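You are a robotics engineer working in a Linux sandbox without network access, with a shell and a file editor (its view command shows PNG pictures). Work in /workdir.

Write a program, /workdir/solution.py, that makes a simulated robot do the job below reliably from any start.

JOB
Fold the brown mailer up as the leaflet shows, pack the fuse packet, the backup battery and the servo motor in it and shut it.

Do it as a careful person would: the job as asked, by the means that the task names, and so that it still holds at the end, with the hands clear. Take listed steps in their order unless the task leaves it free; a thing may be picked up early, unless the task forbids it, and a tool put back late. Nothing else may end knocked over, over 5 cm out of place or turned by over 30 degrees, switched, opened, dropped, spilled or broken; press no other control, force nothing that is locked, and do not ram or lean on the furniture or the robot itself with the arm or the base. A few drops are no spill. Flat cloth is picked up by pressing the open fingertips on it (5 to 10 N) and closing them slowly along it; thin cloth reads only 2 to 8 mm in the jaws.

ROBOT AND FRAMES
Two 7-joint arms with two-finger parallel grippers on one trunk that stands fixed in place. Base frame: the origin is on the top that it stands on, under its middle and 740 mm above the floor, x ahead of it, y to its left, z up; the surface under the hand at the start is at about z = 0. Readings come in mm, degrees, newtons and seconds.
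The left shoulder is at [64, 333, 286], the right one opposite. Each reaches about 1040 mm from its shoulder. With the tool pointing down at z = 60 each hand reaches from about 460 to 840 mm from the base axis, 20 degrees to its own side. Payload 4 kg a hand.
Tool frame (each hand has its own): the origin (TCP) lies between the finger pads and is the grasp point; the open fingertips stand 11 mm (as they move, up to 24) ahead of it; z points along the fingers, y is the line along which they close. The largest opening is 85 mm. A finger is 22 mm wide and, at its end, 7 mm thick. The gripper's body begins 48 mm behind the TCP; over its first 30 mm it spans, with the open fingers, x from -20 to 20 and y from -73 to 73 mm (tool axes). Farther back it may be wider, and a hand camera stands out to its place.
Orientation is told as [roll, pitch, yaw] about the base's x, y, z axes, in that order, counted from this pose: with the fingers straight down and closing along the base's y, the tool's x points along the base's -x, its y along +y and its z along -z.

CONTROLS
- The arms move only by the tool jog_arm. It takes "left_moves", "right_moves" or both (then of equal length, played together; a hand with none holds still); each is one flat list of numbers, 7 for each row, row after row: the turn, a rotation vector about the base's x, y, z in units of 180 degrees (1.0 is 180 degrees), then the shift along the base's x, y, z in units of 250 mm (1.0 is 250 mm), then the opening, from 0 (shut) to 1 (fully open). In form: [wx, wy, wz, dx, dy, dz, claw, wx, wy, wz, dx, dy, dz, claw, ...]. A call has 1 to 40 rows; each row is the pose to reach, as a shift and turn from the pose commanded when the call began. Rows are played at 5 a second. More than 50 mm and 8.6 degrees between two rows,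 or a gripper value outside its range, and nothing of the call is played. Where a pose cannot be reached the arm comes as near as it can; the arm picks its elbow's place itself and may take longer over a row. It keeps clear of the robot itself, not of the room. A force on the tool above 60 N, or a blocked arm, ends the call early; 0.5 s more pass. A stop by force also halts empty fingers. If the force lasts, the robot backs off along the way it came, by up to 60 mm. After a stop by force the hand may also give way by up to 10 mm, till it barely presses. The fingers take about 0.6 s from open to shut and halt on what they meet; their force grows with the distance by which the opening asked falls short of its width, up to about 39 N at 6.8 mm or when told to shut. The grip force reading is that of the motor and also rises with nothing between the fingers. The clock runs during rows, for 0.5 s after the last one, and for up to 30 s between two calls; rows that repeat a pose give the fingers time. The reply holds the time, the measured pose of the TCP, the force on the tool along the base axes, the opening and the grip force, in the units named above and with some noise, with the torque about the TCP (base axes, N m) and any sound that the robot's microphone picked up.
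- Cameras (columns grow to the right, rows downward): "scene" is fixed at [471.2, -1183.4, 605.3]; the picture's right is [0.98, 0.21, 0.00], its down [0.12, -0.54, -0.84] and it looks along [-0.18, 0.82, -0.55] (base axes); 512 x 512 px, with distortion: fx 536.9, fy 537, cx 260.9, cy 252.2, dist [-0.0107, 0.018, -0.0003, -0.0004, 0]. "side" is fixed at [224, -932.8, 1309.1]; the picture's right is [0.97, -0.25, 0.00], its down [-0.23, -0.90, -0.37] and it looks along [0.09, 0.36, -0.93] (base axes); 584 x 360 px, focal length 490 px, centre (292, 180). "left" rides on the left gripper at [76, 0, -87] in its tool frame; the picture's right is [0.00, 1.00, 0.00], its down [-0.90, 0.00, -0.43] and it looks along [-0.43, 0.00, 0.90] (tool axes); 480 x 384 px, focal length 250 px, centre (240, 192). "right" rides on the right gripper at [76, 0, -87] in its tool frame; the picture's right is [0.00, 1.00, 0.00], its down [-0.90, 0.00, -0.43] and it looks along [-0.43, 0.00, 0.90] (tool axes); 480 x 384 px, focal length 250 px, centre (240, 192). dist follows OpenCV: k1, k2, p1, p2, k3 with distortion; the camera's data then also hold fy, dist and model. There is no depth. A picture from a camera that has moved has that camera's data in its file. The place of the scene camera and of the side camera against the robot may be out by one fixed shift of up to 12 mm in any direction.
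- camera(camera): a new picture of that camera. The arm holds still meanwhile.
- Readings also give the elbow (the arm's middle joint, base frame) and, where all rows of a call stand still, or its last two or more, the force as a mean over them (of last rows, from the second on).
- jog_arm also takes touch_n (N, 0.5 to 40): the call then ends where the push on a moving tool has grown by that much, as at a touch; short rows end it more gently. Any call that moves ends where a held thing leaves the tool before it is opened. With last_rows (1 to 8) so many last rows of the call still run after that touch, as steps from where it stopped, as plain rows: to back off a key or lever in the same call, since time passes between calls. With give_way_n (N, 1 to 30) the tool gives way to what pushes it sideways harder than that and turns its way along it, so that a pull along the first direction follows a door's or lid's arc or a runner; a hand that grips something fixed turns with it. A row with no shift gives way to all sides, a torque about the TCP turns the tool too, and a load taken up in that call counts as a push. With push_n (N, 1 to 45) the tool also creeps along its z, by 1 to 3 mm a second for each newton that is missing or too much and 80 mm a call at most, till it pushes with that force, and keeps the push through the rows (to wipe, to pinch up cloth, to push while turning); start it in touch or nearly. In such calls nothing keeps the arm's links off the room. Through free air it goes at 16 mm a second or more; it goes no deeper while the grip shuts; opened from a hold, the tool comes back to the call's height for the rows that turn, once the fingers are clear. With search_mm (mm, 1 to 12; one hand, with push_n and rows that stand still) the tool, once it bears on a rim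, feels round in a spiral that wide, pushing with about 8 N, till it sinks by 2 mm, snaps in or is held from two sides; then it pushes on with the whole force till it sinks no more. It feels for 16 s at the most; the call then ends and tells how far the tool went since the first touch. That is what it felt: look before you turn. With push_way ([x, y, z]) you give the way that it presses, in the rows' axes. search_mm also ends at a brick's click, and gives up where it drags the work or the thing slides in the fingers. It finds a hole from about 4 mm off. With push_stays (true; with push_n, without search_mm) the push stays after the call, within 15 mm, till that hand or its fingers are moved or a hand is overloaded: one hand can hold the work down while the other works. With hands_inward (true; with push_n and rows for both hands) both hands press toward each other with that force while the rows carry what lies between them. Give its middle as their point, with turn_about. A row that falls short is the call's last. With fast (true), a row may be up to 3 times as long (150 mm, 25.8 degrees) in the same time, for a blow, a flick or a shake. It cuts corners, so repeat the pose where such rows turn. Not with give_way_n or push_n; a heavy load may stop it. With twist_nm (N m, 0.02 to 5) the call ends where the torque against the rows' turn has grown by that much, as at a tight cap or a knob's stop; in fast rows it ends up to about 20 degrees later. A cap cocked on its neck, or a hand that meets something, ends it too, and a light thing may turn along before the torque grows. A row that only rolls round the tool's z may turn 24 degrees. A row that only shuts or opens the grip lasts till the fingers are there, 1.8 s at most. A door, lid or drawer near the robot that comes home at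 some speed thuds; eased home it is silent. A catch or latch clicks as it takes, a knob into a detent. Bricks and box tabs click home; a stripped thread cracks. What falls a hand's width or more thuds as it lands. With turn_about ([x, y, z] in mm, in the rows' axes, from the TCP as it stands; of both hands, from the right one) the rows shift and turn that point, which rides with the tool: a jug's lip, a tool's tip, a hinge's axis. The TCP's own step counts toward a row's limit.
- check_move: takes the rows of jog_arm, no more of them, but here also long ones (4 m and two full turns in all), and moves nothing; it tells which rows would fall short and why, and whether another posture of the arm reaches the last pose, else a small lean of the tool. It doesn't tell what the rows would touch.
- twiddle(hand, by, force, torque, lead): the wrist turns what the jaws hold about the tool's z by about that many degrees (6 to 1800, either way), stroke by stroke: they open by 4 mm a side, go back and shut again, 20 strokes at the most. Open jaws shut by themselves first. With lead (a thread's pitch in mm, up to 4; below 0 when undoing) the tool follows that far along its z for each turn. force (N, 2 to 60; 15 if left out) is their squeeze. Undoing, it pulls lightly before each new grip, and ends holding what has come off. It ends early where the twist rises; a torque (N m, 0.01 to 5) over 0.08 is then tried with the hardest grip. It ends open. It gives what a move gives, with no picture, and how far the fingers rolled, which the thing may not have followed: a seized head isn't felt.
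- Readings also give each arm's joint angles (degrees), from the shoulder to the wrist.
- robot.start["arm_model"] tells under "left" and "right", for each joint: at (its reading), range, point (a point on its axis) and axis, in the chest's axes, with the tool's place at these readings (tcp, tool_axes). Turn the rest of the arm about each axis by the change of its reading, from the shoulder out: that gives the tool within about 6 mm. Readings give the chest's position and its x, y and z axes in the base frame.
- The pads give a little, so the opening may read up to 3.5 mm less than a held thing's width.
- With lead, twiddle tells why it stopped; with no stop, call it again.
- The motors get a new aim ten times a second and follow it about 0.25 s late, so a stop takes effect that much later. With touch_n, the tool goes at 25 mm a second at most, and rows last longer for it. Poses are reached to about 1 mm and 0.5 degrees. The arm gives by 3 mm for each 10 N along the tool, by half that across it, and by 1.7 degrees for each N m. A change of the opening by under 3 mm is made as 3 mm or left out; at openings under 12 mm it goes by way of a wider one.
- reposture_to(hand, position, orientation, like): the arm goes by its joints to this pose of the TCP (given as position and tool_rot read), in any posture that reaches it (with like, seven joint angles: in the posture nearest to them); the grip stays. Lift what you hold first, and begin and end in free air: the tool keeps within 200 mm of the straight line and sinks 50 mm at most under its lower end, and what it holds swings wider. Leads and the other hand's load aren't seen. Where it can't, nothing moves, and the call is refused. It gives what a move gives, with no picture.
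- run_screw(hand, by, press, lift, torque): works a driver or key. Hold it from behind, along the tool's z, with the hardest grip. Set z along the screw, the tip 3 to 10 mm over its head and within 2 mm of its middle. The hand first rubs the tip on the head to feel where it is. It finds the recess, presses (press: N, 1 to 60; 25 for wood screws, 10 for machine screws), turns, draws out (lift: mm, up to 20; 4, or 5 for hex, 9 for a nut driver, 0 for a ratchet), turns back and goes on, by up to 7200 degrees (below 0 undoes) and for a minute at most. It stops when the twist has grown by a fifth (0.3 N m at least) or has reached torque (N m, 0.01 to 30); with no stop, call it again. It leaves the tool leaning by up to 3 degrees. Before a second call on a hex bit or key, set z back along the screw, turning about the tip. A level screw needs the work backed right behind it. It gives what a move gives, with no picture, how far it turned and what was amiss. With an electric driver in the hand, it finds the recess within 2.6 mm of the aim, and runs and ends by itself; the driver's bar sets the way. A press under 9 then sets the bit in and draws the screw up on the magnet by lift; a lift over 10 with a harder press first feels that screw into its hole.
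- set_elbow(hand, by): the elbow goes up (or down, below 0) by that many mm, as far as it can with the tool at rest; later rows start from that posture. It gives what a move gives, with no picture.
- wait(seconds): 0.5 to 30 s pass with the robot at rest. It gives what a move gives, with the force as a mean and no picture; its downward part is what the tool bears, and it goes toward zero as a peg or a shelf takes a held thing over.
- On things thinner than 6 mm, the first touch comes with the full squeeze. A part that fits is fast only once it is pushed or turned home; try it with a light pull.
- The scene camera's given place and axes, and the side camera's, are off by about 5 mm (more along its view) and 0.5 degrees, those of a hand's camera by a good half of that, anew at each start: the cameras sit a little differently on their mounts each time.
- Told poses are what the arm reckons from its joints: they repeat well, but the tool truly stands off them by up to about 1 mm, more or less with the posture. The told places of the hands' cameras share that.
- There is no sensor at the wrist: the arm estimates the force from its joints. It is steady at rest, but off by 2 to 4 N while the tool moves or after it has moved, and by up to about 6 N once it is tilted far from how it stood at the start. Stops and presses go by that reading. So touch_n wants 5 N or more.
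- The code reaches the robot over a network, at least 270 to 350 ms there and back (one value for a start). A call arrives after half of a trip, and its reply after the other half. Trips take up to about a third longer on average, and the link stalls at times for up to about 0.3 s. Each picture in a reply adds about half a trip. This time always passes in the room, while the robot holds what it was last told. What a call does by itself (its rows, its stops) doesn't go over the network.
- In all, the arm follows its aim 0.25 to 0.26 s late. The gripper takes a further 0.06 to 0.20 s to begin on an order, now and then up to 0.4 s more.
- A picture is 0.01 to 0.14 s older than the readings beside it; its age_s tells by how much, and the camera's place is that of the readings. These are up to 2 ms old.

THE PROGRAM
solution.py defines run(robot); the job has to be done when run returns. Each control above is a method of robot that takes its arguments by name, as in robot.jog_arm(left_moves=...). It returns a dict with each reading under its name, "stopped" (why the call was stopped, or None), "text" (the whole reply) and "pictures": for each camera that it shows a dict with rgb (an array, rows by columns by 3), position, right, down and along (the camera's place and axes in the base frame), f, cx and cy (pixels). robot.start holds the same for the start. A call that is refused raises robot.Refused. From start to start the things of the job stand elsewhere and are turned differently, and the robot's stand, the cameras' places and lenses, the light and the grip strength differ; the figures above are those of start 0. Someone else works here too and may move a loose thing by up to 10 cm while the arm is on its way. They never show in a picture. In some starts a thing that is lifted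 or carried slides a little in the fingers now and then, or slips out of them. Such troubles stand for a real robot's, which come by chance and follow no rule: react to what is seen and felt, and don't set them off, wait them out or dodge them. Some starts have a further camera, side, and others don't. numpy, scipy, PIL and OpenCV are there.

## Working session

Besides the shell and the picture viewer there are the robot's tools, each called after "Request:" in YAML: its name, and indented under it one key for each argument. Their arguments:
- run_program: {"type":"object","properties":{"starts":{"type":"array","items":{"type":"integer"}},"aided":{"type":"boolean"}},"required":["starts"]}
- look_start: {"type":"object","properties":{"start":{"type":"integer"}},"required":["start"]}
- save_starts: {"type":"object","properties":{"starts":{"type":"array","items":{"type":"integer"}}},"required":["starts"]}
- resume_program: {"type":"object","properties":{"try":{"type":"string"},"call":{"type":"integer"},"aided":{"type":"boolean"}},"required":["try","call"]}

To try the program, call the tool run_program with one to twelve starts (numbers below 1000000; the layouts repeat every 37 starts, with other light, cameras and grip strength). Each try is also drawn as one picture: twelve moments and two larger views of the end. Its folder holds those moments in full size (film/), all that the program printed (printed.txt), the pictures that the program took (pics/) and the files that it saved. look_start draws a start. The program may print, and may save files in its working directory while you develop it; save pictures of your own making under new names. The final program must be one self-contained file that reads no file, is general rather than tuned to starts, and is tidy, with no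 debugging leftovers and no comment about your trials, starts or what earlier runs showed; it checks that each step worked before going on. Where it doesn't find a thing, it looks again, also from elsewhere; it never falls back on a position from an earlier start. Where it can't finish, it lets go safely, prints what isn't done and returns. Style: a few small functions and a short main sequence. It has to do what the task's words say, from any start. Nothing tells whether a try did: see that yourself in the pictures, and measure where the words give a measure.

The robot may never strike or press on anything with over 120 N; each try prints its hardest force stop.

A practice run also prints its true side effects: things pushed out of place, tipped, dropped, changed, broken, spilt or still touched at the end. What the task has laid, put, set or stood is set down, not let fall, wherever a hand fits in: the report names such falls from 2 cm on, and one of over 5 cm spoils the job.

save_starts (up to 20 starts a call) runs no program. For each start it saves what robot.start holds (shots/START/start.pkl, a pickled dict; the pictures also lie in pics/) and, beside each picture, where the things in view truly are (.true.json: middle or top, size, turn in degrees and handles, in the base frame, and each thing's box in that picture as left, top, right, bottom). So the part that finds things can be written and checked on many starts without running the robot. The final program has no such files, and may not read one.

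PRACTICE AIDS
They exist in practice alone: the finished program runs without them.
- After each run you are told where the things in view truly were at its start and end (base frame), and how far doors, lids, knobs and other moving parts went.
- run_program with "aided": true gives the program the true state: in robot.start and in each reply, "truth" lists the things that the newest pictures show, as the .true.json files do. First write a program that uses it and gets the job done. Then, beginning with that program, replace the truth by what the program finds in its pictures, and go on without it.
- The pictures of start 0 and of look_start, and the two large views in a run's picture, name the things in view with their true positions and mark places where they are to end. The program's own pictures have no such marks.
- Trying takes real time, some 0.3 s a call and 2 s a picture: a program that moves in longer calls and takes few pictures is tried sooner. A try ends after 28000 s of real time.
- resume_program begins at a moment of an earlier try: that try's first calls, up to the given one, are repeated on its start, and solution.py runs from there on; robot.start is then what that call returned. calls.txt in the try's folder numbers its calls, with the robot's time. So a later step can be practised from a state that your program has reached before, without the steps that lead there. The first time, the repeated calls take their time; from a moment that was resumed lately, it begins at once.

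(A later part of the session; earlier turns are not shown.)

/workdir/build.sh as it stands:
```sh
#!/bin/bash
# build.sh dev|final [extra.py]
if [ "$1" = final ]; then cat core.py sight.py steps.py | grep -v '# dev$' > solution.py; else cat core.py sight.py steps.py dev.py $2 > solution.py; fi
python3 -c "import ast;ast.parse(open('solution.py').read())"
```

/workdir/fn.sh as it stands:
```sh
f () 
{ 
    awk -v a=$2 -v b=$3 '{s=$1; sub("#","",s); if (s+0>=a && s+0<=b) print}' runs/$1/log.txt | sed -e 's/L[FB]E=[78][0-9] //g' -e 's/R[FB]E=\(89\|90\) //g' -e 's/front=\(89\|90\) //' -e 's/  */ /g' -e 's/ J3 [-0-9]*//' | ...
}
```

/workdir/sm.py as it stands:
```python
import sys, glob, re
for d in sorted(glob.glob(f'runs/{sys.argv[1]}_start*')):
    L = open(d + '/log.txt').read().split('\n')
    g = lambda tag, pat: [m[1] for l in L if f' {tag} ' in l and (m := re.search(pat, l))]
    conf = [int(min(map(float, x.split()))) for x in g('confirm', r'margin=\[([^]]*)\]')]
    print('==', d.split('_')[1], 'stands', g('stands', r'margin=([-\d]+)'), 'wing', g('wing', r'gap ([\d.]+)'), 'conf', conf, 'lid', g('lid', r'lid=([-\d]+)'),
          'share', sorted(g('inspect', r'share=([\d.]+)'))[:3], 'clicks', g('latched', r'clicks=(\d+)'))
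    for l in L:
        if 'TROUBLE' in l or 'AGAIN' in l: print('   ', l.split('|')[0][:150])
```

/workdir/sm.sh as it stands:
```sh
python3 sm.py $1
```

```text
truly, at the start (base frame, mm): brown mailer middle [311.0, -337.0, 2.0], turned 26.0 degrees; fuse packet middle [531.0, -622.0, 9.0], turned 84.0 degrees; brown mailer inside top [309.0, -333.0, 3.0], turned 26.0 degrees; backup battery middle [638.0, -518.0, 9.0], turned 108.0 degrees; servo motor middle [343.0, -548.0, 9.0], turned 61.0 degrees; leaflet middle [593.0, -135.0, 133.0], turned -45.0 degrees; brown mailer right lid wing middle [333.0, -129.0, 2.0], turned to -0.0 degrees (shut 90.0, open 0.0); brown mailer right back ear middle [381.0, -205.0, 2.0], turned to -0.0 degrees (shut 90.0, open 0.0); brown mailer right inner wall middle [490.0, -250.0, 2.0], turned to -0.0 degrees (shut 90.0, open 0.0); brown mailer right wall top middle [459.0, -265.0, 2.0], turned to -0.0 degrees (shut 90.0, open 0.0); brown mailer right outer wall middle [428.0, -280.0, 2.0], turned to 0.0 degrees (shut 90.0, open 0.0); brown mailer lid middle [234.0, -178.0, 2.0], turned to 0.2 degrees (shut 90.0, open 0.0); brown mailer front wall middle [350.0, -416.0, 2.0], turned to 0.0 degrees (shut 90.0, open 0.0); brown mailer back wall middle [272.0, -256.0, 2.0], turned to 0.1 degrees (shut 90.0, open 0.0); brown mailer tuck flap middle [197.0, -103.0, 2.0], turned to 0.0 degrees (shut 90.0, open 0.0); brown mailer left front ear middle [241.0, -468.0, 2.0], turned to -0.0 degrees (shut 90.0, open 0.0)
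truly, at the end (base frame, mm): brown mailer middle [417.0, -300.0, 2.0], turned -50.0 degrees; fuse packet middle [381.0, -261.0, 12.0], turned 40.0 degrees; brown mailer inside top [420.0, -298.0, 3.0], turned -50.0 degrees; backup battery middle [451.0, -341.0, 12.0], turned 39.0 degrees; servo motor middle [407.0, -307.0, 12.0], turned 41.0 degrees; pink cloth middle [143.0, -22.0, 15.0], its own corners [[95.0, -80.0, 1.0], [159.0, -57.0, 1.0], [229.0, 74.0, 1.0], [115.0, 61.0, 6.0]], 27% lying open; brown mailer right wall top middle [478.0, -373.0, 65.0], turned to 84.9 degrees (shut 90.0, open 0.0); brown mailer right front ear middle [453.0, -394.0, 32.0], turned to 89.5 degrees (shut 90.0, open 0.0); brown mailer right lid wing middle [472.0, -364.0, 39.0], turned to 96.6 degrees (shut 90.0, open 0.0); brown mailer lid middle [417.0, -300.0, 62.0], turned to 91.2 degrees (shut 90.0, open 0.0); brown mailer right inner wall middle [476.0, -370.0, 34.0], turned to 94.4 degrees (shut 90.0, open 0.0); brown mailer right outer wall middle [480.0, -376.0, 33.0], turned to 89.6 degrees (shut 90.0, open 0.0); brown mailer front wall middle [373.0, -338.0, 33.0], turned to 89.2 degrees (shut 90.0, open 0.0); brown mailer tuck flap middle [375.0, -336.0, 32.0], turned to 88.4 degrees (shut 90.0, open 0.0); brown mailer left wall top middle [356.0, -227.0, 65.0], turned to 90.2 degrees (shut 90.0, open 0.0); brown mailer right back ear middle [502.0, -353.0, 31.0], turned to 89.5 degrees (shut 90.0, open 0.0)
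truly, parts that move: brown mailer right lid wing turns from 90 (shut) to 0 (open) degrees: -0 at the start, -0.4 to 172 on the way, 96.6 at the end; brown mailer right back ear turns from 90 (shut) to 0 (open) degrees: -0 at the start, -34.6 to 150 on the way, 89.5 at the end; brown mailer right inner wall turns from 90 (shut) to 0 (open) degrees: -0 at the start, -0 to 125.4 on the way, 94.4 at the end; brown mailer right wall top turns from 90 (shut) to 0 (open) degrees: -0 at the start, -2.5 to 86.7 on the way, 84.9 at the end; brown mailer right outer wall turns from 90 (shut) to 0 (open) degrees: 0 at the start, 0 to 90.5 on the way, 89.6 at the end; brown mailer lid turns from 90 (shut) to 0 (open) degrees: 0.2 at the start, -11.4 to 91.2 on the way, 91.2 at the end; brown mailer front wall turns from 90 (shut) to 0 (open) degrees: 0 at the start, 0 to 146.8 on the way, 89.2 at the end; brown mailer back wall turns from 90 (shut) to 0 (open) degrees: 0.1 at the start, 0 to 149.8 on the way, 91.2 at the end

start 108: the program ran to its end; ended at 793 s after 328 calls; force stops 0; side effects: none; picture: runs/101_start108/film.png
truly, at the start (base frame, mm): brown mailer middle [260.0, -393.0, 2.0], turned -45.0 degrees; fuse packet middle [322.0, -622.0, 9.0], turned -34.0 degrees; brown mailer inside top [263.0, -391.0, 3.0], turned -45.0 degrees; backup battery middle [526.0, -482.0, 9.0], turned 154.0 degrees; servo motor middle [428.0, -667.0, 9.0], turned -36.0 degrees; brown mailer right inner wall middle [401.0, -534.0, 2.0], turned to 0.0 degrees (shut 90.0, open 0.0); brown mailer right wall top middle [376.0, -510.0, 2.0], turned to 0.0 degrees (shut 90.0, open 0.0); brown mailer right outer wall middle [352.0, -485.0, 2.0],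 turned to -0.0 degrees (shut 90.0, open 0.0); leaflet middle [558.0, -112.0, 133.0], turned -48.0 degrees; brown mailer right front ear middle [283.0, -541.0, 2.0], turned to -0.0 degrees (shut 90.0, open 0.0); brown mailer right back ear middle [407.0, -417.0, 2.0], turned to 0.0 degrees (shut 90.0, open 0.0); brown mailer left lid wing middle [307.0, -190.0, 2.0], turned to 0.0 degrees (shut 90.0, open 0.0); brown mailer tuck flap middle [444.0, -209.0, 2.0], turned to -0.0 degrees (shut 90.0, open 0.0); brown mailer right lid wing middle [463.0, -346.0, 2.0], turned to 0.0 degrees (shut 90.0, open 0.0); model arm hand middle [820.0, -682.0, 270.0], turned to -0.0 degrees (shut -15.0, open 90.0); model arm forearm middle [820.0, -670.0, 213.0], turned to -0.0 degrees (shut -15.0, open 95.0)
truly, at the end (base frame, mm): brown mailer middle [416.0, -296.0, 2.0], turned -49.0 degrees; fuse packet middle [380.0, -257.0, 12.0], turned -138.0 degrees; brown mailer inside top [419.0, -294.0, 3.0], turned -49.0 degrees; backup battery middle [452.0, -335.0, 12.0], turned 42.0 degrees; servo motor middle [424.0, -294.0, 12.0], turned -139.0 degrees; pink cloth middle [146.0, -24.0, 17.0], its own corners [[87.0, -79.0, 1.0], [165.0, -61.0, 1.0], [229.0, 74.0, 1.0], [116.0, 59.0, 6.0]], 26% lying open; brown mailer right wall top middle [478.0, -368.0, 65.0], turned to 90.8 degrees (shut 90.0, open 0.0); brown mailer right front ear middle [454.0, -389.0, 32.0], turned to 89.5 degrees (shut 90.0, open 0.0); brown mailer right lid wing middle [472.0, -360.0, 39.0], turned to 94.5 degrees (shut 90.0, open 0.0); brown mailer lid middle [416.0, -296.0, 62.0], turned to 91.1 degrees (shut 90.0, open 0.0); brown mailer front wall middle [372.0, -334.0, 33.0], turned to 89.2 degrees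 (shut 90.0, open 0.0); brown mailer right outer wall middle [481.0, -371.0, 33.0], turned to 89.6 degrees (shut 90.0, open 0.0); brown mailer right inner wall middle [476.0, -365.0, 33.0], turned to 88.6 degrees (shut 90.0, open 0.0); brown mailer tuck flap middle [375.0, -332.0, 32.0], turned to 88.5 degrees (shut 90.0, open 0.0); brown mailer left wall top middle [354.0, -224.0, 65.0], turned to 85.6 degrees (shut 90.0, open 0.0); blue cloth middle [-11.0, -152.0, 23.0], its own corners [[-11.0, -145.0, 1.0], [40.0, -192.0, 1.0], [78.0, -187.0, 3.0], [-72.0, -102.0, 16.0]], 18% lying open
truly, parts that move: brown mailer right inner wall turns from 90 (shut) to 0 (open) degrees: 0 at the start, 0 to 127 on the way, 88.6 at the end; brown mailer right wall top turns from 90 (shut) to 0 (open) degrees: 0 at the start, 0 to 92.5 on the way, 90.8 at the end; brown mailer right outer wall turns from 90 (shut) to 0 (open) degrees: -0 at the start, -0 to 90.4 on the way, 89.6 at the end; brown mailer right front ear turns from 90 (shut) to 0 (open) degrees: -0 at the start, -21.6 to 149.2 on the way, 89.5 at the end; brown mailer right back ear turns from 90 (shut) to 0 (open) degrees: 0 at the start, -37.5 to 143.4 on the way, 89.5 at the end; brown mailer left lid wing turns from 90 (shut) to 0 (open) degrees: 0 at the start, -9.6 to 169.5 on the way, 94.7 at the end; brown mailer tuck flap turns from 90 (shut) to 0 (open) degrees: -0 at the start, -0 to 115.7 on the way, 88.5 at the end; brown mailer right lid wing turns from 90 (shut) to 0 (open) degrees: 0 at the start, -0.8 to 172 on the way, 94.5 at the end
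```

```bash
cd /workdir && ./sm.sh 101 | cut -c1-260; grep -h "lifted\| over " runs/101_*/log.txt | cut -c1-140
```

```text
== start107 stands ['4215', '4085'] wing ['7.6', '7.6'] conf [801, 1330, 1824] lid ['90'] share ['0.67', '0.7', '0.71'] clicks ['2', '4']
== start108 stands ['3712', '3827'] wing ['7.3', '9.5'] conf [733, 395, 831] lid ['90'] share ['0.71', '0.72', '0.72'] clicks ['2', '2', '4']
    #199 t494 AGAIN what=locking the left wall 
== start111 stands ['3864', '3755'] wing ['8.0', '9.2'] conf [955, 749, 1995] lid ['90'] share ['0.72', '0.73', '0.74'] clicks ['0', '4']
== start112 stands ['3933', '3977'] wing ['9.5', '7.5'] conf [967, 414, 1089] lid ['90'] share ['0.71', '0.74', '0.76'] clicks ['2', '4']
    #225 t537 AGAIN what=packing the backup battery 
== start122 stands ['3990', '4044'] wing ['9.2', '7.6'] conf [1026, 444, 1527] lid ['90'] share ['0.77', '0.77', '0.79'] clicks ['0', '4']
== start123 stands ['4008', '4022'] wing ['8.8', '8.8'] conf [815, 396, 1969] lid ['90'] share ['0.64', '0.73', '0.76'] clicks ['0', '4']
    #55 t112 TROUBLE what=raising the front wall why=a hand was held up (stopped in row 4 (left hand): the force on the tool passed its limit at 60 N (the
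    #70 t138 AGAIN what=raising the front wall 
== start124 stands ['4108', '4019'] wing ['7.6', '8.1'] conf [794, 550, 1065] lid ['90'] share ['0.73', '0.75', '0.77'] clicks ['2', '4']
== start127 stands ['3934', '3961'] wing ['9.2', '10.0'] conf [725, 466, 1934] lid ['90'] share ['0.73', '0.74', '0.75'] clicks ['0', '4']
== start147 stands ['4154', '4062'] wing ['8.1', '7.5'] conf [1359, 486, 1519] lid ['84'] share ['0.65', '0.65', '0.65'] clicks ['0', '4']
== start98 stands ['4007', '3932'] wing ['8.5', '10.1'] conf [1020, 281, 2004] lid ['90'] share ['0.68', '0.7', '0.71'] clicks ['2', '4']
#20 t52 lifted at[ 317.1 -444.9  290.4]  |  | r [ 71 -79  56] F[ 1 -8  6] gap 0.0 J3 25
#22 t65 over at[ 317.1 -444.9  290.4]  | 
#50 t138 over at[ 271.2 -455.   -69.5]  | 
#55 t127 lifted at[ 283.4 -417.4  316.6]  |  | r [ 73 -85  56] F[ 2 -9  8] gap 0.0 J3 36
#57 t140 over at[ 283.4 -417.4  316.6]  | 
#85 t214 over at[ 272.4 -454.   -70.2]  | 
#49 t120 lifted at[ 319.5 -348.2   25.3]  |  | r [-68 -87  58] F[ 0 -8 10] gap 0.0 J3 15
#51 t133 over at[ 319.5 -348.2   25.3]  | 
#79 t210 over at[ 273.3 -455.   -69.8]  | 
#56 t126 lifted at[ 277.4 -468.8  304. ]  |  | r [ 73 -81  58] F[ 3 -9  7] gap 0.0 J3 30
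#58 t140 over at[ 277.4 -468.8  304. ]  | 
#86 t215 over at[ 272.7 -454.6  -70.2]  | 
#31 t78 lifted at[ 296.7 -395.1  289.5]  |  | r [ 73 -80  57] F[ 3 -7  7] gap 0.0 J3 32
#33 t91 over at[ 296.7 -395.1  289.5]  | 
#61 t166 over at[ 273.3 -454.6  -69.7]  | 
#80 t165 lifted at[ 280.8 -471.5  290.1]  |  | r [ 71 -91  53] F[  3 -11   7] gap 0.0 J3 23
#82 t178 over at[ 280.8 -471.5  290.1]  | 
#110 t252 over at[ 271.4 -455.6  -70.2]  | 
#65 t140 lifted at[ 282.  -441.   315.7]  |  | r [ 73 -81  58] F[ 1 -9  9] gap 0.0 J3 30
#67 t154 over at[ 282.  -441.   315.7]  | 
#95 t230 over at[ 272.9 -454.2  -70.5]  | 
#56 t129 lifted at[ 247.8 -468.1  305.6]  |  | r [ 75 -80  58] F[ 3 -8  6] gap 0.0 J3 25
#58 t142 over at[ 247.8 -468.1  305.6]  | 
#86 t218 over at[ 273.  -455.4  -69.9]  | 
#31 t77 lifted at[ 309.7 -334.9   25.9]  |  | r [-32 -84  58] F[ 0 -8  9] gap 0.0 J3 6
#33 t91 over at[ 309.7 -334.9   25.9]  | 
#61 t169 over at[ 272.3 -453.2  -70.3]  | 
#66 t140 lifted at[ 334.6 -353.5   25.9]  |  | r [-68 -84  59] F[ -3 -10  14] gap 0.0 J3 16
#68 t154 over at[ 334.6 -353.5   25.9]  | 
#96 t232 over at[ 271.6 -453.6  -70. ]  | 
```

View /workdir/runs/101_start123/film.png

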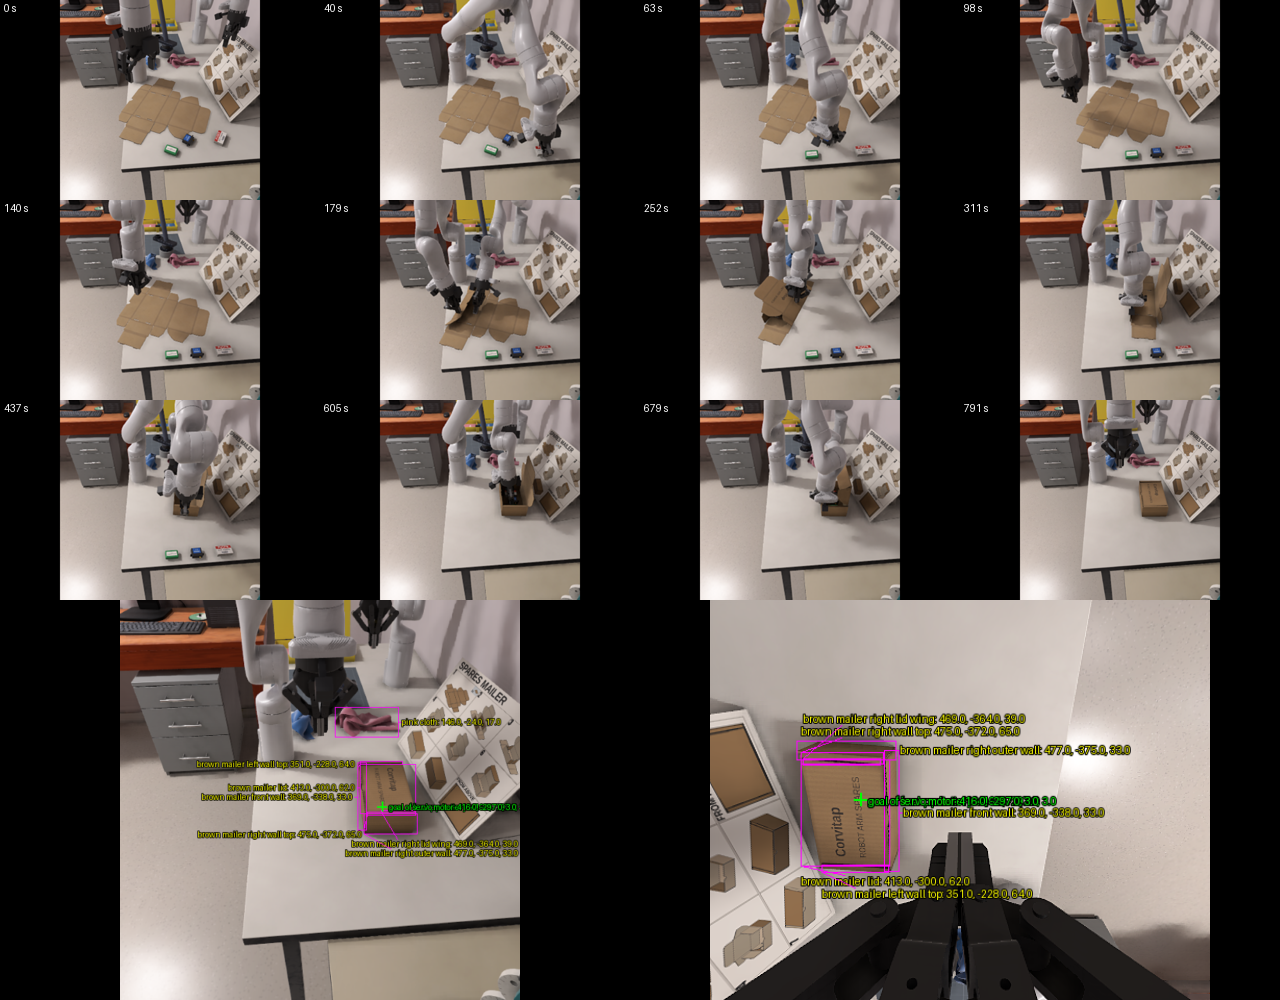

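```bash
cd /workdir && . ./fn.sh; f 101_start112 208 245 200; echo; f 101_start108 180 215 200; echo; tail -8 runs/101_start147/log.txt | cut -c1-200; sed -n '/^def shut_lid/,/^def clear_hands/p' steps.py
```

```text
#209 t513 set name=fuse packet gap=36.0 z=13.96
#213 t518 inspect at[ 411.9 -297.1 -49.8] share=0.85 | 
#213 t518 packed at[ 376.9 -258.1 219. ] name=fuse packet score=0.65
#215 t520 inspect at[ 412. -297.2 -49.8] share=0.89 | 
#215 t520 packed name=backup battery score=0
#217 t524 sight at[ 614.6 -514. 45. ] name=backup battery score=0.77
#220 t530 gripped name=backup battery gap=32.6
 #221 jog_arm ['stopped in row 6 (right hand): the held thing left the tool; the commanded pose is now the measured one']
#221 t532 set name=backup battery gap=22.4 z=46.94
#225 t537 inspect at[ 411.8 -297.3 -49.8] share=0.89 | 
#225 t537 packed name=backup battery score=0
#225 t537 AGAIN what=packing the backup battery | 
#227 t539 inspect at[ 411.9 -297.2 -49.9] share=0.88 | 
#227 t539 packed name=backup battery score=0
#229 t542 sight at[ 572.6 -486. 45. ] name=backup battery score=0.75
#231 t544 sight at[ 571.6 -485. 45. ] name=backup battery score=0.76
#234 t550 gripped name=backup battery gap=33.3
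#236 t557 set name=backup battery gap=32.6 z=17.5
#240 t563 inspect at[ 411.7 -297.2 -49.8] share=0.88 | 
#240 t563 packed at[ 443.7 -335.2 42. ] name=backup battery score=0.77
#242 t565 inspect at[ 412.1 -297.1 -49.8] share=0.89 | 
#242 t565 packed at[ 325.1 -216.1 225. ] name=servo motor score=0.22
#244 t570 sight at[ 484.6 -647.3 225. ] name=servo motor score=0.85

#183 t451 curl at[ 412.5 -297.1 -50.1] | | l [-154 -18 55] F[-2 1 1] gap 28.3 o[ 66 -57 38]
#185 t454 pinch gap=3.1 | 
#186 t459 swing at[ 412.5 -297.1 -50.1] | | l [-94 -18 101] F[-2 2 -1] gap 2.8
#188 t463 rest at[ 412.5 -297.1 -50.1] | | l [-146 -19 137] F[ 0 0 -2] gap 24.1
#190 t469 up at[ 412.5 -297.1 -50.1] | | l [-102 -18 52] F[-3 3 -1] gap 45.9
#191 t474 down at[ 412.5 -297.1 -50.1] | | l [-99 -17 22] F[-1 0 4] gap 27.7
#192 t476 shut at[ 412.5 -297.1 -50.1] | | l [-96 -17 15] F[-2 0 4] gap 9.5
#194 t480 astride at[ 412.5 -297.1 -50.1] | | l [-94 32 28] F[ 3 -4 1] gap 11.5
#195 t485 latched at[ 412.5 -297.1 -50.1] clicks=2 | | l [-94 30 20] F[ 4 8 42] gap 11.2 o[ 65 -56 39]
#199 t494 AGAIN what=locking the left wall | 
#201 t497 inspect at[ 413.2 -297. -49.9] share=0.94 left wall=53.78 left inner wall=75.32 | 
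#203 t504 pinch gap=3.1 | 
#205 t506 inspect at[ 411.1 -294. -50.5] share=0.89 left wall=51.5 left inner wall=78.14 | 
#207 t514 up at[ 413.2 -297. -49.9] | | l [-103 -18 52] F[-4 3 -1] gap 45.9
#208 t519 down at[ 413.2 -297. -49.9] | | l [-102 -18 20] F[-4 1 4] gap 26.0
#209 t521 shut at[ 413.2 -297. -49.9] | | l [-96 -18 15] F[-3 -1 5] gap 9.2
#211 t525 astride at[ 413.2 -297. -49.9] | | l [-95 34 27] F[-1 -2 -1] gap 10.9
 #212 jog_arm ['heard: click, click', 'stopped in row 5 (left hand): the held thing left the tool; the commanded pose is now the measured one']
#212 t527 latched at[ 413.2 -297. -49.9] clicks=4 | | l [-96 32 19] F[-4 -1 0] gap 9.5 o[ 66 -58 38]

#258 t654 confirm at[ 416.8 -297.7  -49.7] margin=[2074.3 2120.2 2112.5 2009.6 1827.5 1519.7] | 
#262 t662 inspect at[ 418.4 -295.7  -48.8] share=0.71 | 
#267 t680 hooked at[ 418.4 -295.7  -48.8]  |  | r [ 25  55 155] F[0 0 6] gap 35.7 J3 -12
#268 t684 t67 at[ 418.4 -295.7  -48.8]  |  | r [25  2 91] F[0 1 2] gap 52.5 J3 -32
#270 t692 pressed at[ 418.4 -295.7  -48.8]  |  | r [ 25 -33  62] F[-3  1 10] gap 51.3 J3 -8
#274 t703 inspect at[ 416.4 -299.1  -49.4] share=0.73 lid=83.78 | 
#274 t703 lid lid=84 | 
end
def shut_lid(arms, box):
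    """The left hand holds the box down by its rim. The right one takes lid and tuck between its open
    fingers, so that the tuck enters behind the front wall, and then presses the lid home."""
    def point(along, under, tilt):
        c, s = polar(1, tilt)
        return LID_HINGE + [25, -along * s - under * c, along * c - under * s]

    def hook(tilt, behind=0):
        back = point(np.interp(tilt, [20, 55], [90, 62]), -1.5 - behind, tilt)
        _, v, z = back - point(99.9, 33, tilt)
        gap = np.hypot(v, z)
        return box.pose(back, (0, -np.degrees(np.arctan2(z, v))), RIGHTWARD, gap / 85, (0, -gap / 2))

    def press(along, tilt, lean=0, gap=50):
        return box.pose(point(along, -1.5, tilt), (0, -lean), RIGHTWARD, gap / 85, (0, -gap / 2))

    bring(arms, box, FOR_LID, before_box if lid_tilt(box) < 10 else across_lid)
    aside, tilt = box.pose((-170, 0, 130), (-22, 0), -155), round(lid_tilt(box))
    arms.fly('left', aside, box.pose((-104, 15, 74), (-22, 0), -155))
    arms.pin('left', 20)
    box.folds.update({'back': 90, 'lid': 90, 'tuck': 90})
    if tilt < 55:
        arms.fly('right', raised(beside_lid(box), 80), raised(hook(tilt, 15), 75), step=30)
        arms.go('right', hook(tilt, 15), hook(tilt + 4), step=15)
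        note(arms, 'hooked', box, hand='right')  # dev
        arms.go('right', *map(hook, (*range(tilt + 9, 56, 5), 58, 61, 64, 67)))
        note(arms, 't67', box, hand='right')  # dev
        arms.go('right', press(70, 69, 8, 70), press(82, 74, 0, 60), press(90, 79), step=6)
    else:
        arms.fly('right', raised(press(90, 50), 60), press(90, 50))
    arms.go('right', press(95, 85), press(95, 91), press(95, 95), step=3.5, rest=10)
    note(arms, 'pressed', box, hand='right')  # dev
    flush = arms.measured('right')[2] < 67
    arms.fly('right', press(95, 85), press(95, 50), step=8)
    arms.unpin('left', aside, RESTS['left'])
    view = inspect(arms, box, across_lid, ['lid'])
    box.folds['lid'] = scan(view, box, {**box.folds, 'lid': 90}, 'lid')
    note(arms, 'lid', lid=box.folds['lid'])  # dev
    return flush and lid_tilt(box) > 82


# ---------------------------------------------------------------- the job

def clear_hands(arms):
```

```bash
cd /workdir && ./build.sh final && cp solution.py old/final2.py && wc -l solution.py && grep -n "note(\|dev\|open(\|pickle\|truth" solution.py; awk 'length>120' solution.py | wc -l; python3 -m pyflakes solution.py 2>&1 | head
```

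```text
1236 solution.py
0
python3.13: No module named pyflakes
```

Request:
run_program:
  starts: [99,100,101,102,103,104,105,106,113,114,115,116]

```text
start 99: the program ran to its end; ended at 757 s after 323 calls; force stops 0; side effects: none; picture: runs/102_start99/film.png
truly, at the start (base frame, mm): brown mailer middle [328.0, -403.0, 2.0], turned 15.0 degrees; fuse packet middle [600.0, -482.0, 9.0], turned 75.0 degrees; brown mailer inside top [327.0, -399.0, 3.0], turned 15.0 degrees; backup battery middle [395.0, -634.0, 9.0], turned -154.0 degrees; servo motor middle [509.0, -588.0, 9.0], turned 8.0 degrees; leaflet middle [604.0, -170.0, 133.0], turned -50.0 degrees; brown mailer right front ear middle [468.0, -456.0, 2.0], turned to -0.0 degrees (shut 90.0, open 0.0); brown mailer front wall middle [352.0, -489.0, 2.0], turned to 0.0 degrees (shut 90.0, open 0.0); brown mailer right lid wing middle [388.0, -203.0, 2.0], turned to 0.0 degrees (shut 90.0, open 0.0); brown mailer left front ear middle [235.0, -519.0, 2.0], turned to -0.0 degrees (shut 90.0, open 0.0); brown mailer right outer wall middle [454.0, -369.0, 2.0], turned to -0.0 degrees (shut 90.0, open 0.0); brown mailer right wall top middle [487.0, -359.0, 2.0], turned to 0.0 degrees (shut 90.0, open 0.0); brown mailer right inner wall middle [520.0, -350.0, 2.0], turned to 0.0 degrees (shut 90.0, open 0.0); model arm hand middle [820.0, -681.0, 270.0], turned to -0.0 degrees (shut -15.0, open 90.0); model arm forearm middle [820.0, -670.0, 213.0], turned to -0.0 degrees (shut -15.0, open 95.0); brown mailer tuck flap middle [260.0, -152.0, 2.0], turned to -0.0 degrees (shut 90.0, open 0.0)
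truly, at the end (base frame, mm): brown mailer middle [413.0, -295.0, 2.0], turned -48.0 degrees; fuse packet middle [378.0, -257.0, 12.0], turned 41.0 degrees; backup battery middle [450.0, -335.0, 12.0], turned -139.0 degrees; servo motor middle [407.0, -300.0, 12.0], turned 42.0 degrees; pink cloth middle [146.0, -24.0, 17.0], its own corners [[87.0, -79.0, 1.0], [165.0, -61.0, 1.0], [229.0, 74.0, 1.0], [116.0, 59.0, 6.0]], 26% lying open; brown mailer right wall top middle [477.0, -366.0, 65.0], turned to 86.8 degrees (shut 90.0, open 0.0); brown mailer right front ear middle [453.0, -388.0, 32.0], turned to 89.5 degrees (shut 90.0, open 0.0); brown mailer right lid wing middle [471.0, -358.0, 39.0], turned to 95.5 degrees (shut 90.0, open 0.0); brown mailer lid middle [413.0, -295.0, 62.0], turned to 91.1 degrees (shut 90.0, open 0.0); brown mailer front wall middle [370.0, -334.0, 33.0], turned to 89.2 degrees (shut 90.0, open 0.0); brown mailer right outer wall middle [479.0, -368.0, 33.0], turned to 89.6 degrees (shut 90.0, open 0.0); brown mailer tuck flap middle [372.0, -332.0, 32.0], turned to 88.4 degrees (shut 90.0, open 0.0); brown mailer left wall top middle [349.0, -225.0, 64.0], turned to 91.9 degrees (shut 90.0, open 0.0); blue cloth middle [-11.0, -152.0, 23.0], its own corners [[-11.0, -145.0, 1.0], [40.0, -192.0, 1.0], [78.0, -187.0, 3.0], [-72.0, -102.0, 16.0]], 18% lying open; brown mailer right back ear middle [500.0, -345.0, 31.0], turned to 89.5 degrees (shut 90.0, open 0.0); brown mailer left outer wall middle [347.0, -222.0, 33.0], turned to 89.6 degrees (shut 90.0, open 0.0)
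truly, parts that move: brown mailer right front ear turns from 90 (shut) to 0 (open) degrees: -0 at the start, -27.7 to 148.3 on the way, 89.5 at the end; brown mailer front wall turns from 90 (shut) to 0 (open) degrees: 0 at the start, 0 to 146.4 on the way, 89.2 at the end; brown mailer right lid wing turns from 90 (shut) to 0 (open) degrees: 0 at the start, -0.5 to 172 on the way, 95.5 at the end; brown mailer left front ear turns from 90 (shut) to 0 (open) degrees: -0 at the start, -27.7 to 151 on the way, 90 at the end; brown mailer right outer wall turns from 90 (shut) to 0 (open) degrees: -0 at the start, -0 to 90.4 on the way, 89.6 at the end; brown mailer right wall top turns from 90 (shut) to 0 (open) degrees: 0 at the start, 0 to 88.1 on the way, 86.8 at the end; brown mailer right inner wall turns from 90 (shut) to 0 (open) degrees: 0 at the start, 0 to 125.7 on the way, 92.5 at the end; model arm hand turns from -15 (shut) to 90 (open) degrees: -0 at the start, -0 to -0 on the way, -0 at the end

start 100: the program ran to its end; ended at 767 s after 318 calls; force stops 0; side effects: none; picture: runs/102_start100/film.png
truly, at the start (base frame, mm): brown mailer middle [321.0, -451.0, 2.0], turned -46.0 degrees; fuse packet middle [606.0, -467.0, 9.0], turned 72.0 degrees; brown mailer inside top [324.0, -448.0, 3.0], turned -46.0 degrees; backup battery middle [405.0, -712.0, 9.0], turned 104.0 degrees; servo motor middle [560.0, -530.0, 9.0], turned 127.0 degrees; leaflet middle [627.0, -189.0, 133.0], turned -50.0 degrees; brown mailer tuck flap middle [510.0, -271.0, 2.0], turned to -0.0 degrees (shut 90.0, open 0.0); brown mailer right inner wall middle [459.0, -595.0, 2.0], turned to 0.0 degrees (shut 90.0, open 0.0); brown mailer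 right wall top middle [435.0, -570.0, 2.0], turned to 0.0 degrees (shut 90.0, open 0.0); brown mailer left lid wing middle [373.0, -249.0, 2.0], turned to 0.0 degrees (shut 90.0, open 0.0); brown mailer right front ear middle [341.0, -598.0, 2.0], turned to -0.0 degrees (shut 90.0, open 0.0); brown mailer right outer wall middle [411.0, -545.0, 2.0], turned to -0.0 degrees (shut 90.0, open 0.0); brown mailer lid middle [449.0, -329.0, 2.0], turned to -0.0 degrees (shut 90.0, open 0.0); brown mailer right back ear middle [468.0, -477.0, 2.0], turned to 0.0 degrees (shut 90.0, open 0.0); brown mailer front wall middle [257.0, -512.0, 2.0], turned to 0.0 degrees (shut 90.0, open 0.0); brown mailer left back ear middle [302.0, -303.0, 2.0], turned to 0.0 degrees (shut 90.0, open 0.0)
truly, at the end (base frame, mm): brown mailer middle [416.0, -304.0, 2.0], turned -49.0 degrees; fuse packet middle [380.0, -263.0, 12.0], turned 40.0 degrees; brown mailer inside top [419.0, -302.0, 3.0], turned -49.0 degrees; backup battery middle [450.0, -343.0, 12.0], turned 40.0 degrees; servo motor middle [406.0, -309.0, 12.0], turned 41.0 degrees; pink cloth middle [146.0, -24.0, 17.0], its own corners [[87.0, -79.0, 1.0], [165.0, -61.0, 1.0], [229.0, 74.0, 1.0], [116.0, 59.0, 6.0]], 26% lying open; brown mailer right wall top middle [478.0, -376.0, 65.0], turned to 84.0 degrees (shut 90.0, open 0.0); brown mailer right front ear middle [453.0, -397.0, 32.0], turned to 89.5 degrees (shut 90.0, open 0.0); brown mailer right lid wing middle [472.0, -368.0, 39.0], turned to 95.1 degrees (shut 90.0, open 0.0); brown mailer lid middle [416.0, -304.0, 62.0], turned to 91.2 degrees (shut 90.0, open 0.0); brown mailer right inner wall middle [476.0, -374.0, 34.0], turned to 95.3 degrees (shut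 90.0, open 0.0); brown mailer front wall middle [372.0, -342.0, 33.0], turned to 89.2 degrees (shut 90.0, open 0.0); brown mailer right outer wall middle [480.0, -379.0, 33.0], turned to 89.6 degrees (shut 90.0, open 0.0); brown mailer tuck flap middle [374.0, -340.0, 32.0], turned to 88.4 degrees (shut 90.0, open 0.0); brown mailer left wall top middle [354.0, -232.0, 64.0], turned to 93.9 degrees (shut 90.0, open 0.0); brown mailer right back ear middle [502.0, -356.0, 31.0], turned to 89.5 degrees (shut 90.0, open 0.0)
truly, parts that move: brown mailer tuck flap turns from 90 (shut) to 0 (open) degrees: -0 at the start, -0 to 115.7 on the way, 88.4 at the end; brown mailer right inner wall turns from 90 (shut) to 0 (open) degrees: 0 at the start, 0 to 126.1 on the way, 95.3 at the end; brown mailer right wall top turns from 90 (shut) to 0 (open) degrees: 0 at the start, -1.9 to 88.1 on the way, 84 at the end; brown mailer left lid wing turns from 90 (shut) to 0 (open) degrees: 0 at the start, -7.8 to 170 on the way, 96.7 at the end; brown mailer right front ear turns from 90 (shut) to 0 (open) degrees: -0 at the start, -20 to 151.8 on the way, 89.5 at the end; brown mailer right outer wall turns from 90 (shut) to 0 (open) degrees: -0 at the start, -0 to 90.4 on the way, 89.6 at the end; brown mailer lid turns from 90 (shut) to 0 (open) degrees: -0 at the start, -11 to 91.2 on the way, 91.2 at the end; brown mailer right back ear turns from 90 (shut) to 0 (open) degrees: 0 at the start, -39.8 to 148.6 on the way, 89.5 at the end

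start 101: the program ran to its end; ended at 922 s after 390 calls; force stops 2, the hardest at 60 N; side effects: none; picture: runs/102_start101/film.png
truly, at the start (base frame, mm): brown mailer middle [250.0, -416.0, 2.0], turned -73.0 degrees; fuse packet middle [515.0, -578.0, 9.0], turned -169.0 degrees; brown mailer inside top [254.0, -415.0, 3.0], turned -73.0 degrees; backup battery middle [603.0, -464.0, 9.0], turned 107.0 degrees; servo motor middle [431.0, -663.0, 9.0], turned -110.0 degrees; brown mailer right lid wing middle [452.0, -470.0, 2.0], turned to 0.0 degrees (shut 90.0, open 0.0); brown mailer right back ear middle [369.0, -506.0, 2.0], turned to 0.0 degrees (shut 90.0, open 0.0); brown mailer lid middle [419.0, -364.0, 2.0], turned to -0.0 degrees (shut 90.0, open 0.0); brown mailer back wall middle [335.0, -390.0, 2.0], turned to -0.0 degrees (shut 90.0, open 0.0); brown mailer tuck flap middle [499.0, -340.0, 2.0], turned to -0.0 degrees (shut 90.0, open 0.0); pink cloth middle [146.0, -24.0, 17.0], its own corners [[87.0, -79.0, 1.0], [165.0, -61.0, 1.0], [229.0, 74.0, 1.0], [116.0, 59.0, 6.0]], 26% lying open; brown mailer right outer wall middle [288.0, -541.0, 2.0], turned to -0.0 degrees (shut 90.0, open 0.0); brown mailer right wall top middle [299.0, -574.0, 2.0], turned to 0.0 degrees (shut 90.0, open 0.0); brown mailer left lid wing middle [386.0, -259.0, 2.0], turned to 0.0 degrees (shut 90.0, open 0.0); brown mailer right inner wall middle [309.0, -607.0, 2.0], turned to 0.0 degrees (shut 90.0, open 0.0); leaflet middle [625.0, -197.0, 133.0], turned -47.0 degrees
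truly, at the end (base frame, mm): brown mailer middle [404.0, -306.0, 2.0], turned -50.0 degrees; fuse packet middle [370.0, -265.0, 12.0], turned -140.0 degrees; brown mailer inside top [407.0, -303.0, 3.0], turned -50.0 degrees; backup battery middle [439.0, -345.0, 12.0], turned 41.0 degrees; servo motor middle [412.0, -304.0, 12.0], turned -139.0 degrees; pink cloth middle [146.0, -24.0, 17.0], its own corners [[87.0, -79.0, 1.0], [165.0, -61.0, 1.0], [229.0, 74.0, 1.0], [116.0, 59.0, 6.0]], 26% lying open; brown mailer right wall top middle [466.0, -378.0, 65.0], turned to 86.6 degrees (shut 90.0, open 0.0); brown mailer right front ear middle [441.0, -399.0, 32.0], turned to 89.5 degrees (shut 90.0, open 0.0); brown mailer right lid wing middle [460.0, -370.0, 39.0], turned to 93.6 degrees (shut 90.0, open 0.0); brown mailer right outer wall middle [468.0, -381.0, 33.0], turned to 89.6 degrees (shut 90.0, open 0.0); brown mailer right inner wall middle [463.0, -375.0, 34.0], turned to 92.7 degrees (shut 90.0, open 0.0); brown mailer lid middle [404.0, -305.0, 62.0], turned to 91.2 degrees (shut 90.0, open 0.0); brown mailer front wall middle [360.0, -343.0, 33.0], turned to 89.2 degrees (shut 90.0, open 0.0); brown mailer tuck flap middle [362.0, -341.0, 32.0], turned to 88.4 degrees (shut 90.0, open 0.0); brown mailer left wall top middle [342.0, -233.0, 64.0], turned to 91.9 degrees (shut 90.0, open 0.0); brown mailer right back ear middle [490.0, -358.0, 31.0], turned to 89.5 degrees (shut 90.0, open 0.0)
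truly, parts that move: brown mailer right lid wing turns from 90 (shut) to 0 (open) degrees: 0 at the start, -0.6 to 170.7 on the way, 93.6 at the end; brown mailer right back ear turns from 90 (shut) to 0 (open) degrees: 0 at the start, -37.6 to 146 on the way, 89.5 at the end; brown mailer lid turns from 90 (shut) to 0 (open) degrees: -0 at the start, -11.1 to 91.2 on the way, 91.2 at the end; brown mailer back wall turns from 90 (shut) to 0 (open) degrees: -0 at the start, -0 to 150.5 on the way, 91.2 at the end; brown mailer tuck flap turns from 90 (shut) to 0 (open) degrees: -0 at the start, -0 to 115.8 on the way, 88.4 at the end; brown mailer right outer wall turns from 90 (shut) to 0 (open) degrees: -0 at the start, -0 to 90.4 on the way, 89.6 at the end; brown mailer right wall top turns from 90 (shut) to 0 (open) degrees: 0 at the start, 0 to 88.1 on the way, 86.6 at the end; brown mailer left lid wing turns from 90 (shut) to 0 (open) degrees: 0 at the start, -8.4 to 169.4 on the way, 96.6 at the end

start 102: the program ran to its end; ended at 782 s after 316 calls; force stops 0; side effects: none; picture: runs/102_start102/film.png
truly, at the start (base frame, mm): brown mailer middle [250.0, -396.0, 2.0], turned -22.0 degrees; fuse packet middle [383.0, -596.0, 9.0], turned 89.0 degrees; brown mailer inside top [251.0, -392.0, 3.0], turned -22.0 degrees; backup battery middle [551.0, -402.0, 9.0], turned -124.0 degrees; servo motor middle [451.0, -666.0, 9.0], turned 132.0 degrees; leaflet middle [576.0, -124.0, 133.0], turned -45.0 degrees; brown mailer tuck flap middle [345.0, -154.0, 2.0], turned to -0.0 degrees (shut 90.0, open 0.0); brown mailer right front ear middle [330.0, -522.0, 2.0], turned to -0.0 degrees (shut 90.0, open 0.0); brown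 mailer right inner wall middle [435.0, -469.0, 2.0], turned to 0.0 degrees (shut 90.0, open 0.0); pink cloth middle [146.0, -24.0, 17.0], its own corners [[87.0, -79.0, 1.0], [165.0, -61.0, 1.0], [229.0, 74.0, 1.0], [116.0, 59.0, 6.0]], 26% lying open; brown mailer right wall top middle [403.0, -456.0, 2.0], turned to 0.0 degrees (shut 90.0, open 0.0); brown mailer lid middle [315.0, -232.0, 2.0], turned to -0.0 degrees (shut 90.0, open 0.0); brown mailer right outer wall middle [371.0, -444.0, 2.0], turned to -0.0 degrees (shut 90.0, open 0.0); brown mailer left lid wing middle [212.0, -191.0, 2.0], turned to 0.0 degrees (shut 90.0, open 0.0); brown mailer right lid wing middle [418.0, -272.0, 2.0], turned to 0.0 degrees (shut 90.0, open 0.0); brown mailer front wall middle [217.0, -478.0, 2.0], turned to 0.0 degrees (shut 90.0, open 0.0)
truly, at the end (base frame, mm): brown mailer middle [419.0, -300.0, 2.0], turned -49.0 degrees; fuse packet middle [382.0, -259.0, 12.0], turned 41.0 degrees; backup battery middle [454.0, -337.0, 12.0], turned -139.0 degrees; servo motor middle [409.0, -303.0, 12.0], turned 40.0 degrees; pink cloth middle [146.0, -24.0, 17.0], its own corners [[87.0, -79.0, 1.0], [165.0, -61.0, 1.0], [229.0, 74.0, 1.0], [116.0, 59.0, 6.0]], 26% lying open; brown mailer right wall top middle [482.0, -372.0, 65.0], turned to 87.3 degrees (shut 90.0, open 0.0); brown mailer right front ear middle [457.0, -393.0, 32.0], turned to 89.5 degrees (shut 90.0, open 0.0); brown mailer right lid wing middle [476.0, -364.0, 39.0], turned to 94.3 degrees (shut 90.0, open 0.0); brown mailer lid middle [420.0, -300.0, 62.0], turned to 91.1 degrees (shut 90.0, open 0.0); brown mailer front wall middle [376.0, -338.0, 33.0], turned to 89.2 degrees (shut 90.0, open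 0.0); brown mailer right outer wall middle [484.0, -374.0, 33.0], turned to 89.6 degrees (shut 90.0, open 0.0); brown mailer tuck flap middle [378.0, -336.0, 32.0], turned to 88.5 degrees (shut 90.0, open 0.0); brown mailer left wall top middle [357.0, -228.0, 64.0], turned to 92.0 degrees (shut 90.0, open 0.0); blue cloth middle [-11.0, -152.0, 23.0], its own corners [[-11.0, -145.0, 1.0], [40.0, -192.0, 1.0], [78.0, -187.0, 3.0], [-72.0, -102.0, 16.0]], 18% lying open; brown mailer left outer wall middle [355.0, -225.0, 33.0], turned to 89.6 degrees (shut 90.0, open 0.0); brown mailer left front ear middle [333.0, -249.0, 32.0], turned to 89.5 degrees (shut 90.0, open 0.0)
truly, parts that move: brown mailer tuck flap turns from 90 (shut) to 0 (open) degrees: -0 at the start, -0 to 127.2 on the way, 88.5 at the end; brown mailer right front ear turns from 90 (shut) to 0 (open) degrees: -0 at the start, -27.6 to 153.6 on the way, 89.5 at the end; brown mailer right inner wall turns from 90 (shut) to 0 (open) degrees: 0 at the start, 0 to 124.4 on the way, 92 at the end; brown mailer right wall top turns from 90 (shut) to 0 (open) degrees: 0 at the start, -0.7 to 88.7 on the way, 87.3 at the end; brown mailer lid turns from 90 (shut) to 0 (open) degrees: -0 at the start, -11.8 to 91.2 on the way, 91.1 at the end; brown mailer right outer wall turns from 90 (shut) to 0 (open) degrees: -0 at the start, -0 to 90.4 on the way, 89.6 at the end; brown mailer left lid wing turns from 90 (shut) to 0 (open) degrees: 0 at the start, -16.1 to 170.7 on the way, 94.9 at the end; brown mailer right lid wing turns from 90 (shut) to 0 (open) degrees: 0 at the start, -0.7 to 170.1 on the way, 94.3 at the end

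start 103: the program ran to its end; ended at 756 s after 303 calls; force stops 0; side effects: none; picture: runs/102_start103/film.png
truly, at the start (base frame, mm): brown mailer middle [288.0, -367.0, 2.0], turned -17.0 degrees; fuse packet middle [461.0, -622.0, 9.0], turned -38.0 degrees; brown mailer inside top [289.0, -363.0, 3.0], turned -17.0 degrees; backup battery middle [574.0, -440.0, 9.0], turned -62.0 degrees; servo motor middle [382.0, -696.0, 9.0], turned -124.0 degrees; brown mailer right outer wall middle [412.0, -405.0, 2.0], turned to -0.0 degrees (shut 90.0, open 0.0); brown mailer right front ear middle [377.0, -486.0, 2.0], turned to -0.0 degrees (shut 90.0, open 0.0); brown mailer right wall top middle [445.0, -415.0, 2.0], turned to 0.0 degrees (shut 90.0, open 0.0); brown mailer right inner wall middle [478.0, -425.0, 2.0], turned to 0.0 degrees (shut 90.0, open 0.0); brown mailer right back ear middle [429.0, -318.0, 2.0], turned to 0.0 degrees (shut 90.0, open 0.0); brown mailer front wall middle [262.0, -452.0, 2.0], turned to 0.0 degrees (shut 90.0, open 0.0); brown mailer back wall middle [314.0, -282.0, 2.0], turned to -0.0 degrees (shut 90.0, open 0.0); brown mailer tuck flap middle [364.0, -118.0, 2.0], turned to -0.0 degrees (shut 90.0, open 0.0); brown mailer right lid wing middle [445.0, -230.0, 2.0], turned to 0.0 degrees (shut 90.0, open 0.0); leaflet middle [604.0, -162.0, 133.0], turned -49.0 degrees; brown mailer left front ear middle [147.0, -415.0, 2.0], turned to -0.0 degrees (shut 90.0, open 0.0)
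truly, at the end (base frame, mm): brown mailer middle [406.0, -306.0, 2.0], turned -49.0 degrees; fuse packet middle [370.0, -267.0, 12.0], turned -139.0 degrees; brown mailer inside top [409.0, -303.0, 3.0], turned -49.0 degrees; backup battery middle [443.0, -345.0, 12.0], turned -137.0 degrees; servo motor middle [415.0, -302.0, 12.0], turned -138.0 degrees; pink cloth middle [146.0, -24.0, 17.0], its own corners [[87.0, -79.0, 1.0], [165.0, -61.0, 1.0], [229.0, 74.0, 1.0], [116.0, 59.0, 6.0]], 26% lying open; brown mailer right wall top middle [469.0, -377.0, 65.0], turned to 85.6 degrees (shut 90.0, open 0.0); brown mailer right front ear middle [444.0, -399.0, 32.0], turned to 89.5 degrees (shut 90.0, open 0.0); brown mailer right lid wing middle [463.0, -369.0, 39.0], turned to 94.3 degrees (shut 90.0, open 0.0); brown mailer lid middle [406.0, -305.0, 62.0], turned to 91.2 degrees (shut 90.0, open 0.0); brown mailer right inner wall middle [466.0, -375.0, 34.0], turned to 93.8 degrees (shut 90.0, open 0.0); brown mailer right outer wall middle [471.0, -380.0, 33.0], turned to 89.6 degrees (shut 90.0, open 0.0); brown mailer front wall middle [362.0, -343.0, 33.0], turned to 89.2 degrees (shut 90.0, open 0.0); brown mailer tuck flap middle [365.0, -342.0, 32.0], turned to 88.4 degrees (shut 90.0, open 0.0); brown mailer left wall top middle [344.0, -234.0, 64.0], turned to 91.7 degrees (shut 90.0, open 0.0); brown mailer right back ear middle [492.0, -357.0, 31.0], turned to 89.5 degrees (shut 90.0, open 0.0)
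truly, parts that move: brown mailer right outer wall turns from 90 (shut) to 0 (open) degrees: -0 at the start, -0 to 90.4 on the way, 89.6 at the end; brown mailer right front ear turns from 90 (shut) to 0 (open) degrees: -0 at the start, -22.2 to 149.3 on the way, 89.5 at the end; brown mailer right wall top turns from 90 (shut) to 0 (open) degrees: 0 at the start, -0.6 to 87 on the way, 85.6 at the end; brown mailer right inner wall turns from 90 (shut) to 0 (open) degrees: 0 at the start, 0 to 126.6 on the way, 93.8 at the end; brown mailer right back ear turns from 90 (shut) to 0 (open) degrees: 0 at the start, -31.7 to 145.1 on the way, 89.5 at the end; brown mailer front wall turns from 90 (shut) to 0 (open) degrees: 0 at the start, 0 to 144.4 on the way, 89.2 at the end; brown mailer back wall turns from 90 (shut) to 0 (open) degrees: -0 at the start, -0 to 149.1 on the way, 91.1 at the end; brown mailer tuck flap turns from 90 (shut) to 0 (open) degrees: -0 at the start, -0 to 115.8 on the way, 88.4 at the end

start 104: the program ran to its end; ended at 758 s after 326 calls; force stops 0; side effects: none; picture: runs/102_start104/film.png
truly, at the start (base frame, mm): brown mailer middle [275.0, -420.0, 2.0], turned -44.0 degrees; fuse packet middle [561.0, -419.0, 9.0], turned -88.0 degrees; brown mailer inside top [278.0, -417.0, 3.0], turned -44.0 degrees; backup battery middle [469.0, -638.0, 9.0], turned 5.0 degrees; servo motor middle [595.0, -505.0, 9.0], turned 75.0 degrees; brown mailer right back ear middle [423.0, -440.0, 2.0], turned to 0.0 degrees (shut 90.0, open 0.0); brown mailer right outer wall middle [369.0, -510.0, 2.0], turned to -0.0 degrees (shut 90.0, open 0.0); brown mailer right wall top middle [394.0, -534.0, 2.0],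 turned to 0.0 degrees (shut 90.0, open 0.0); brown mailer right inner wall middle [419.0, -558.0, 2.0], turned to 0.0 degrees (shut 90.0, open 0.0); brown mailer right lid wing middle [477.0, -368.0, 2.0], turned to 0.0 degrees (shut 90.0, open 0.0); brown mailer back wall middle [337.0, -356.0, 2.0], turned to -0.0 degrees (shut 90.0, open 0.0); brown mailer right front ear middle [302.0, -567.0, 2.0], turned to -0.0 degrees (shut 90.0, open 0.0); brown mailer lid middle [397.0, -292.0, 2.0], turned to -0.0 degrees (shut 90.0, open 0.0); leaflet middle [573.0, -132.0, 133.0], turned -49.0 degrees; brown mailer front wall middle [214.0, -484.0, 2.0], turned to 0.0 degrees (shut 90.0, open 0.0); brown mailer tuck flap middle [455.0, -232.0, 2.0], turned to -0.0 degrees (shut 90.0, open 0.0)
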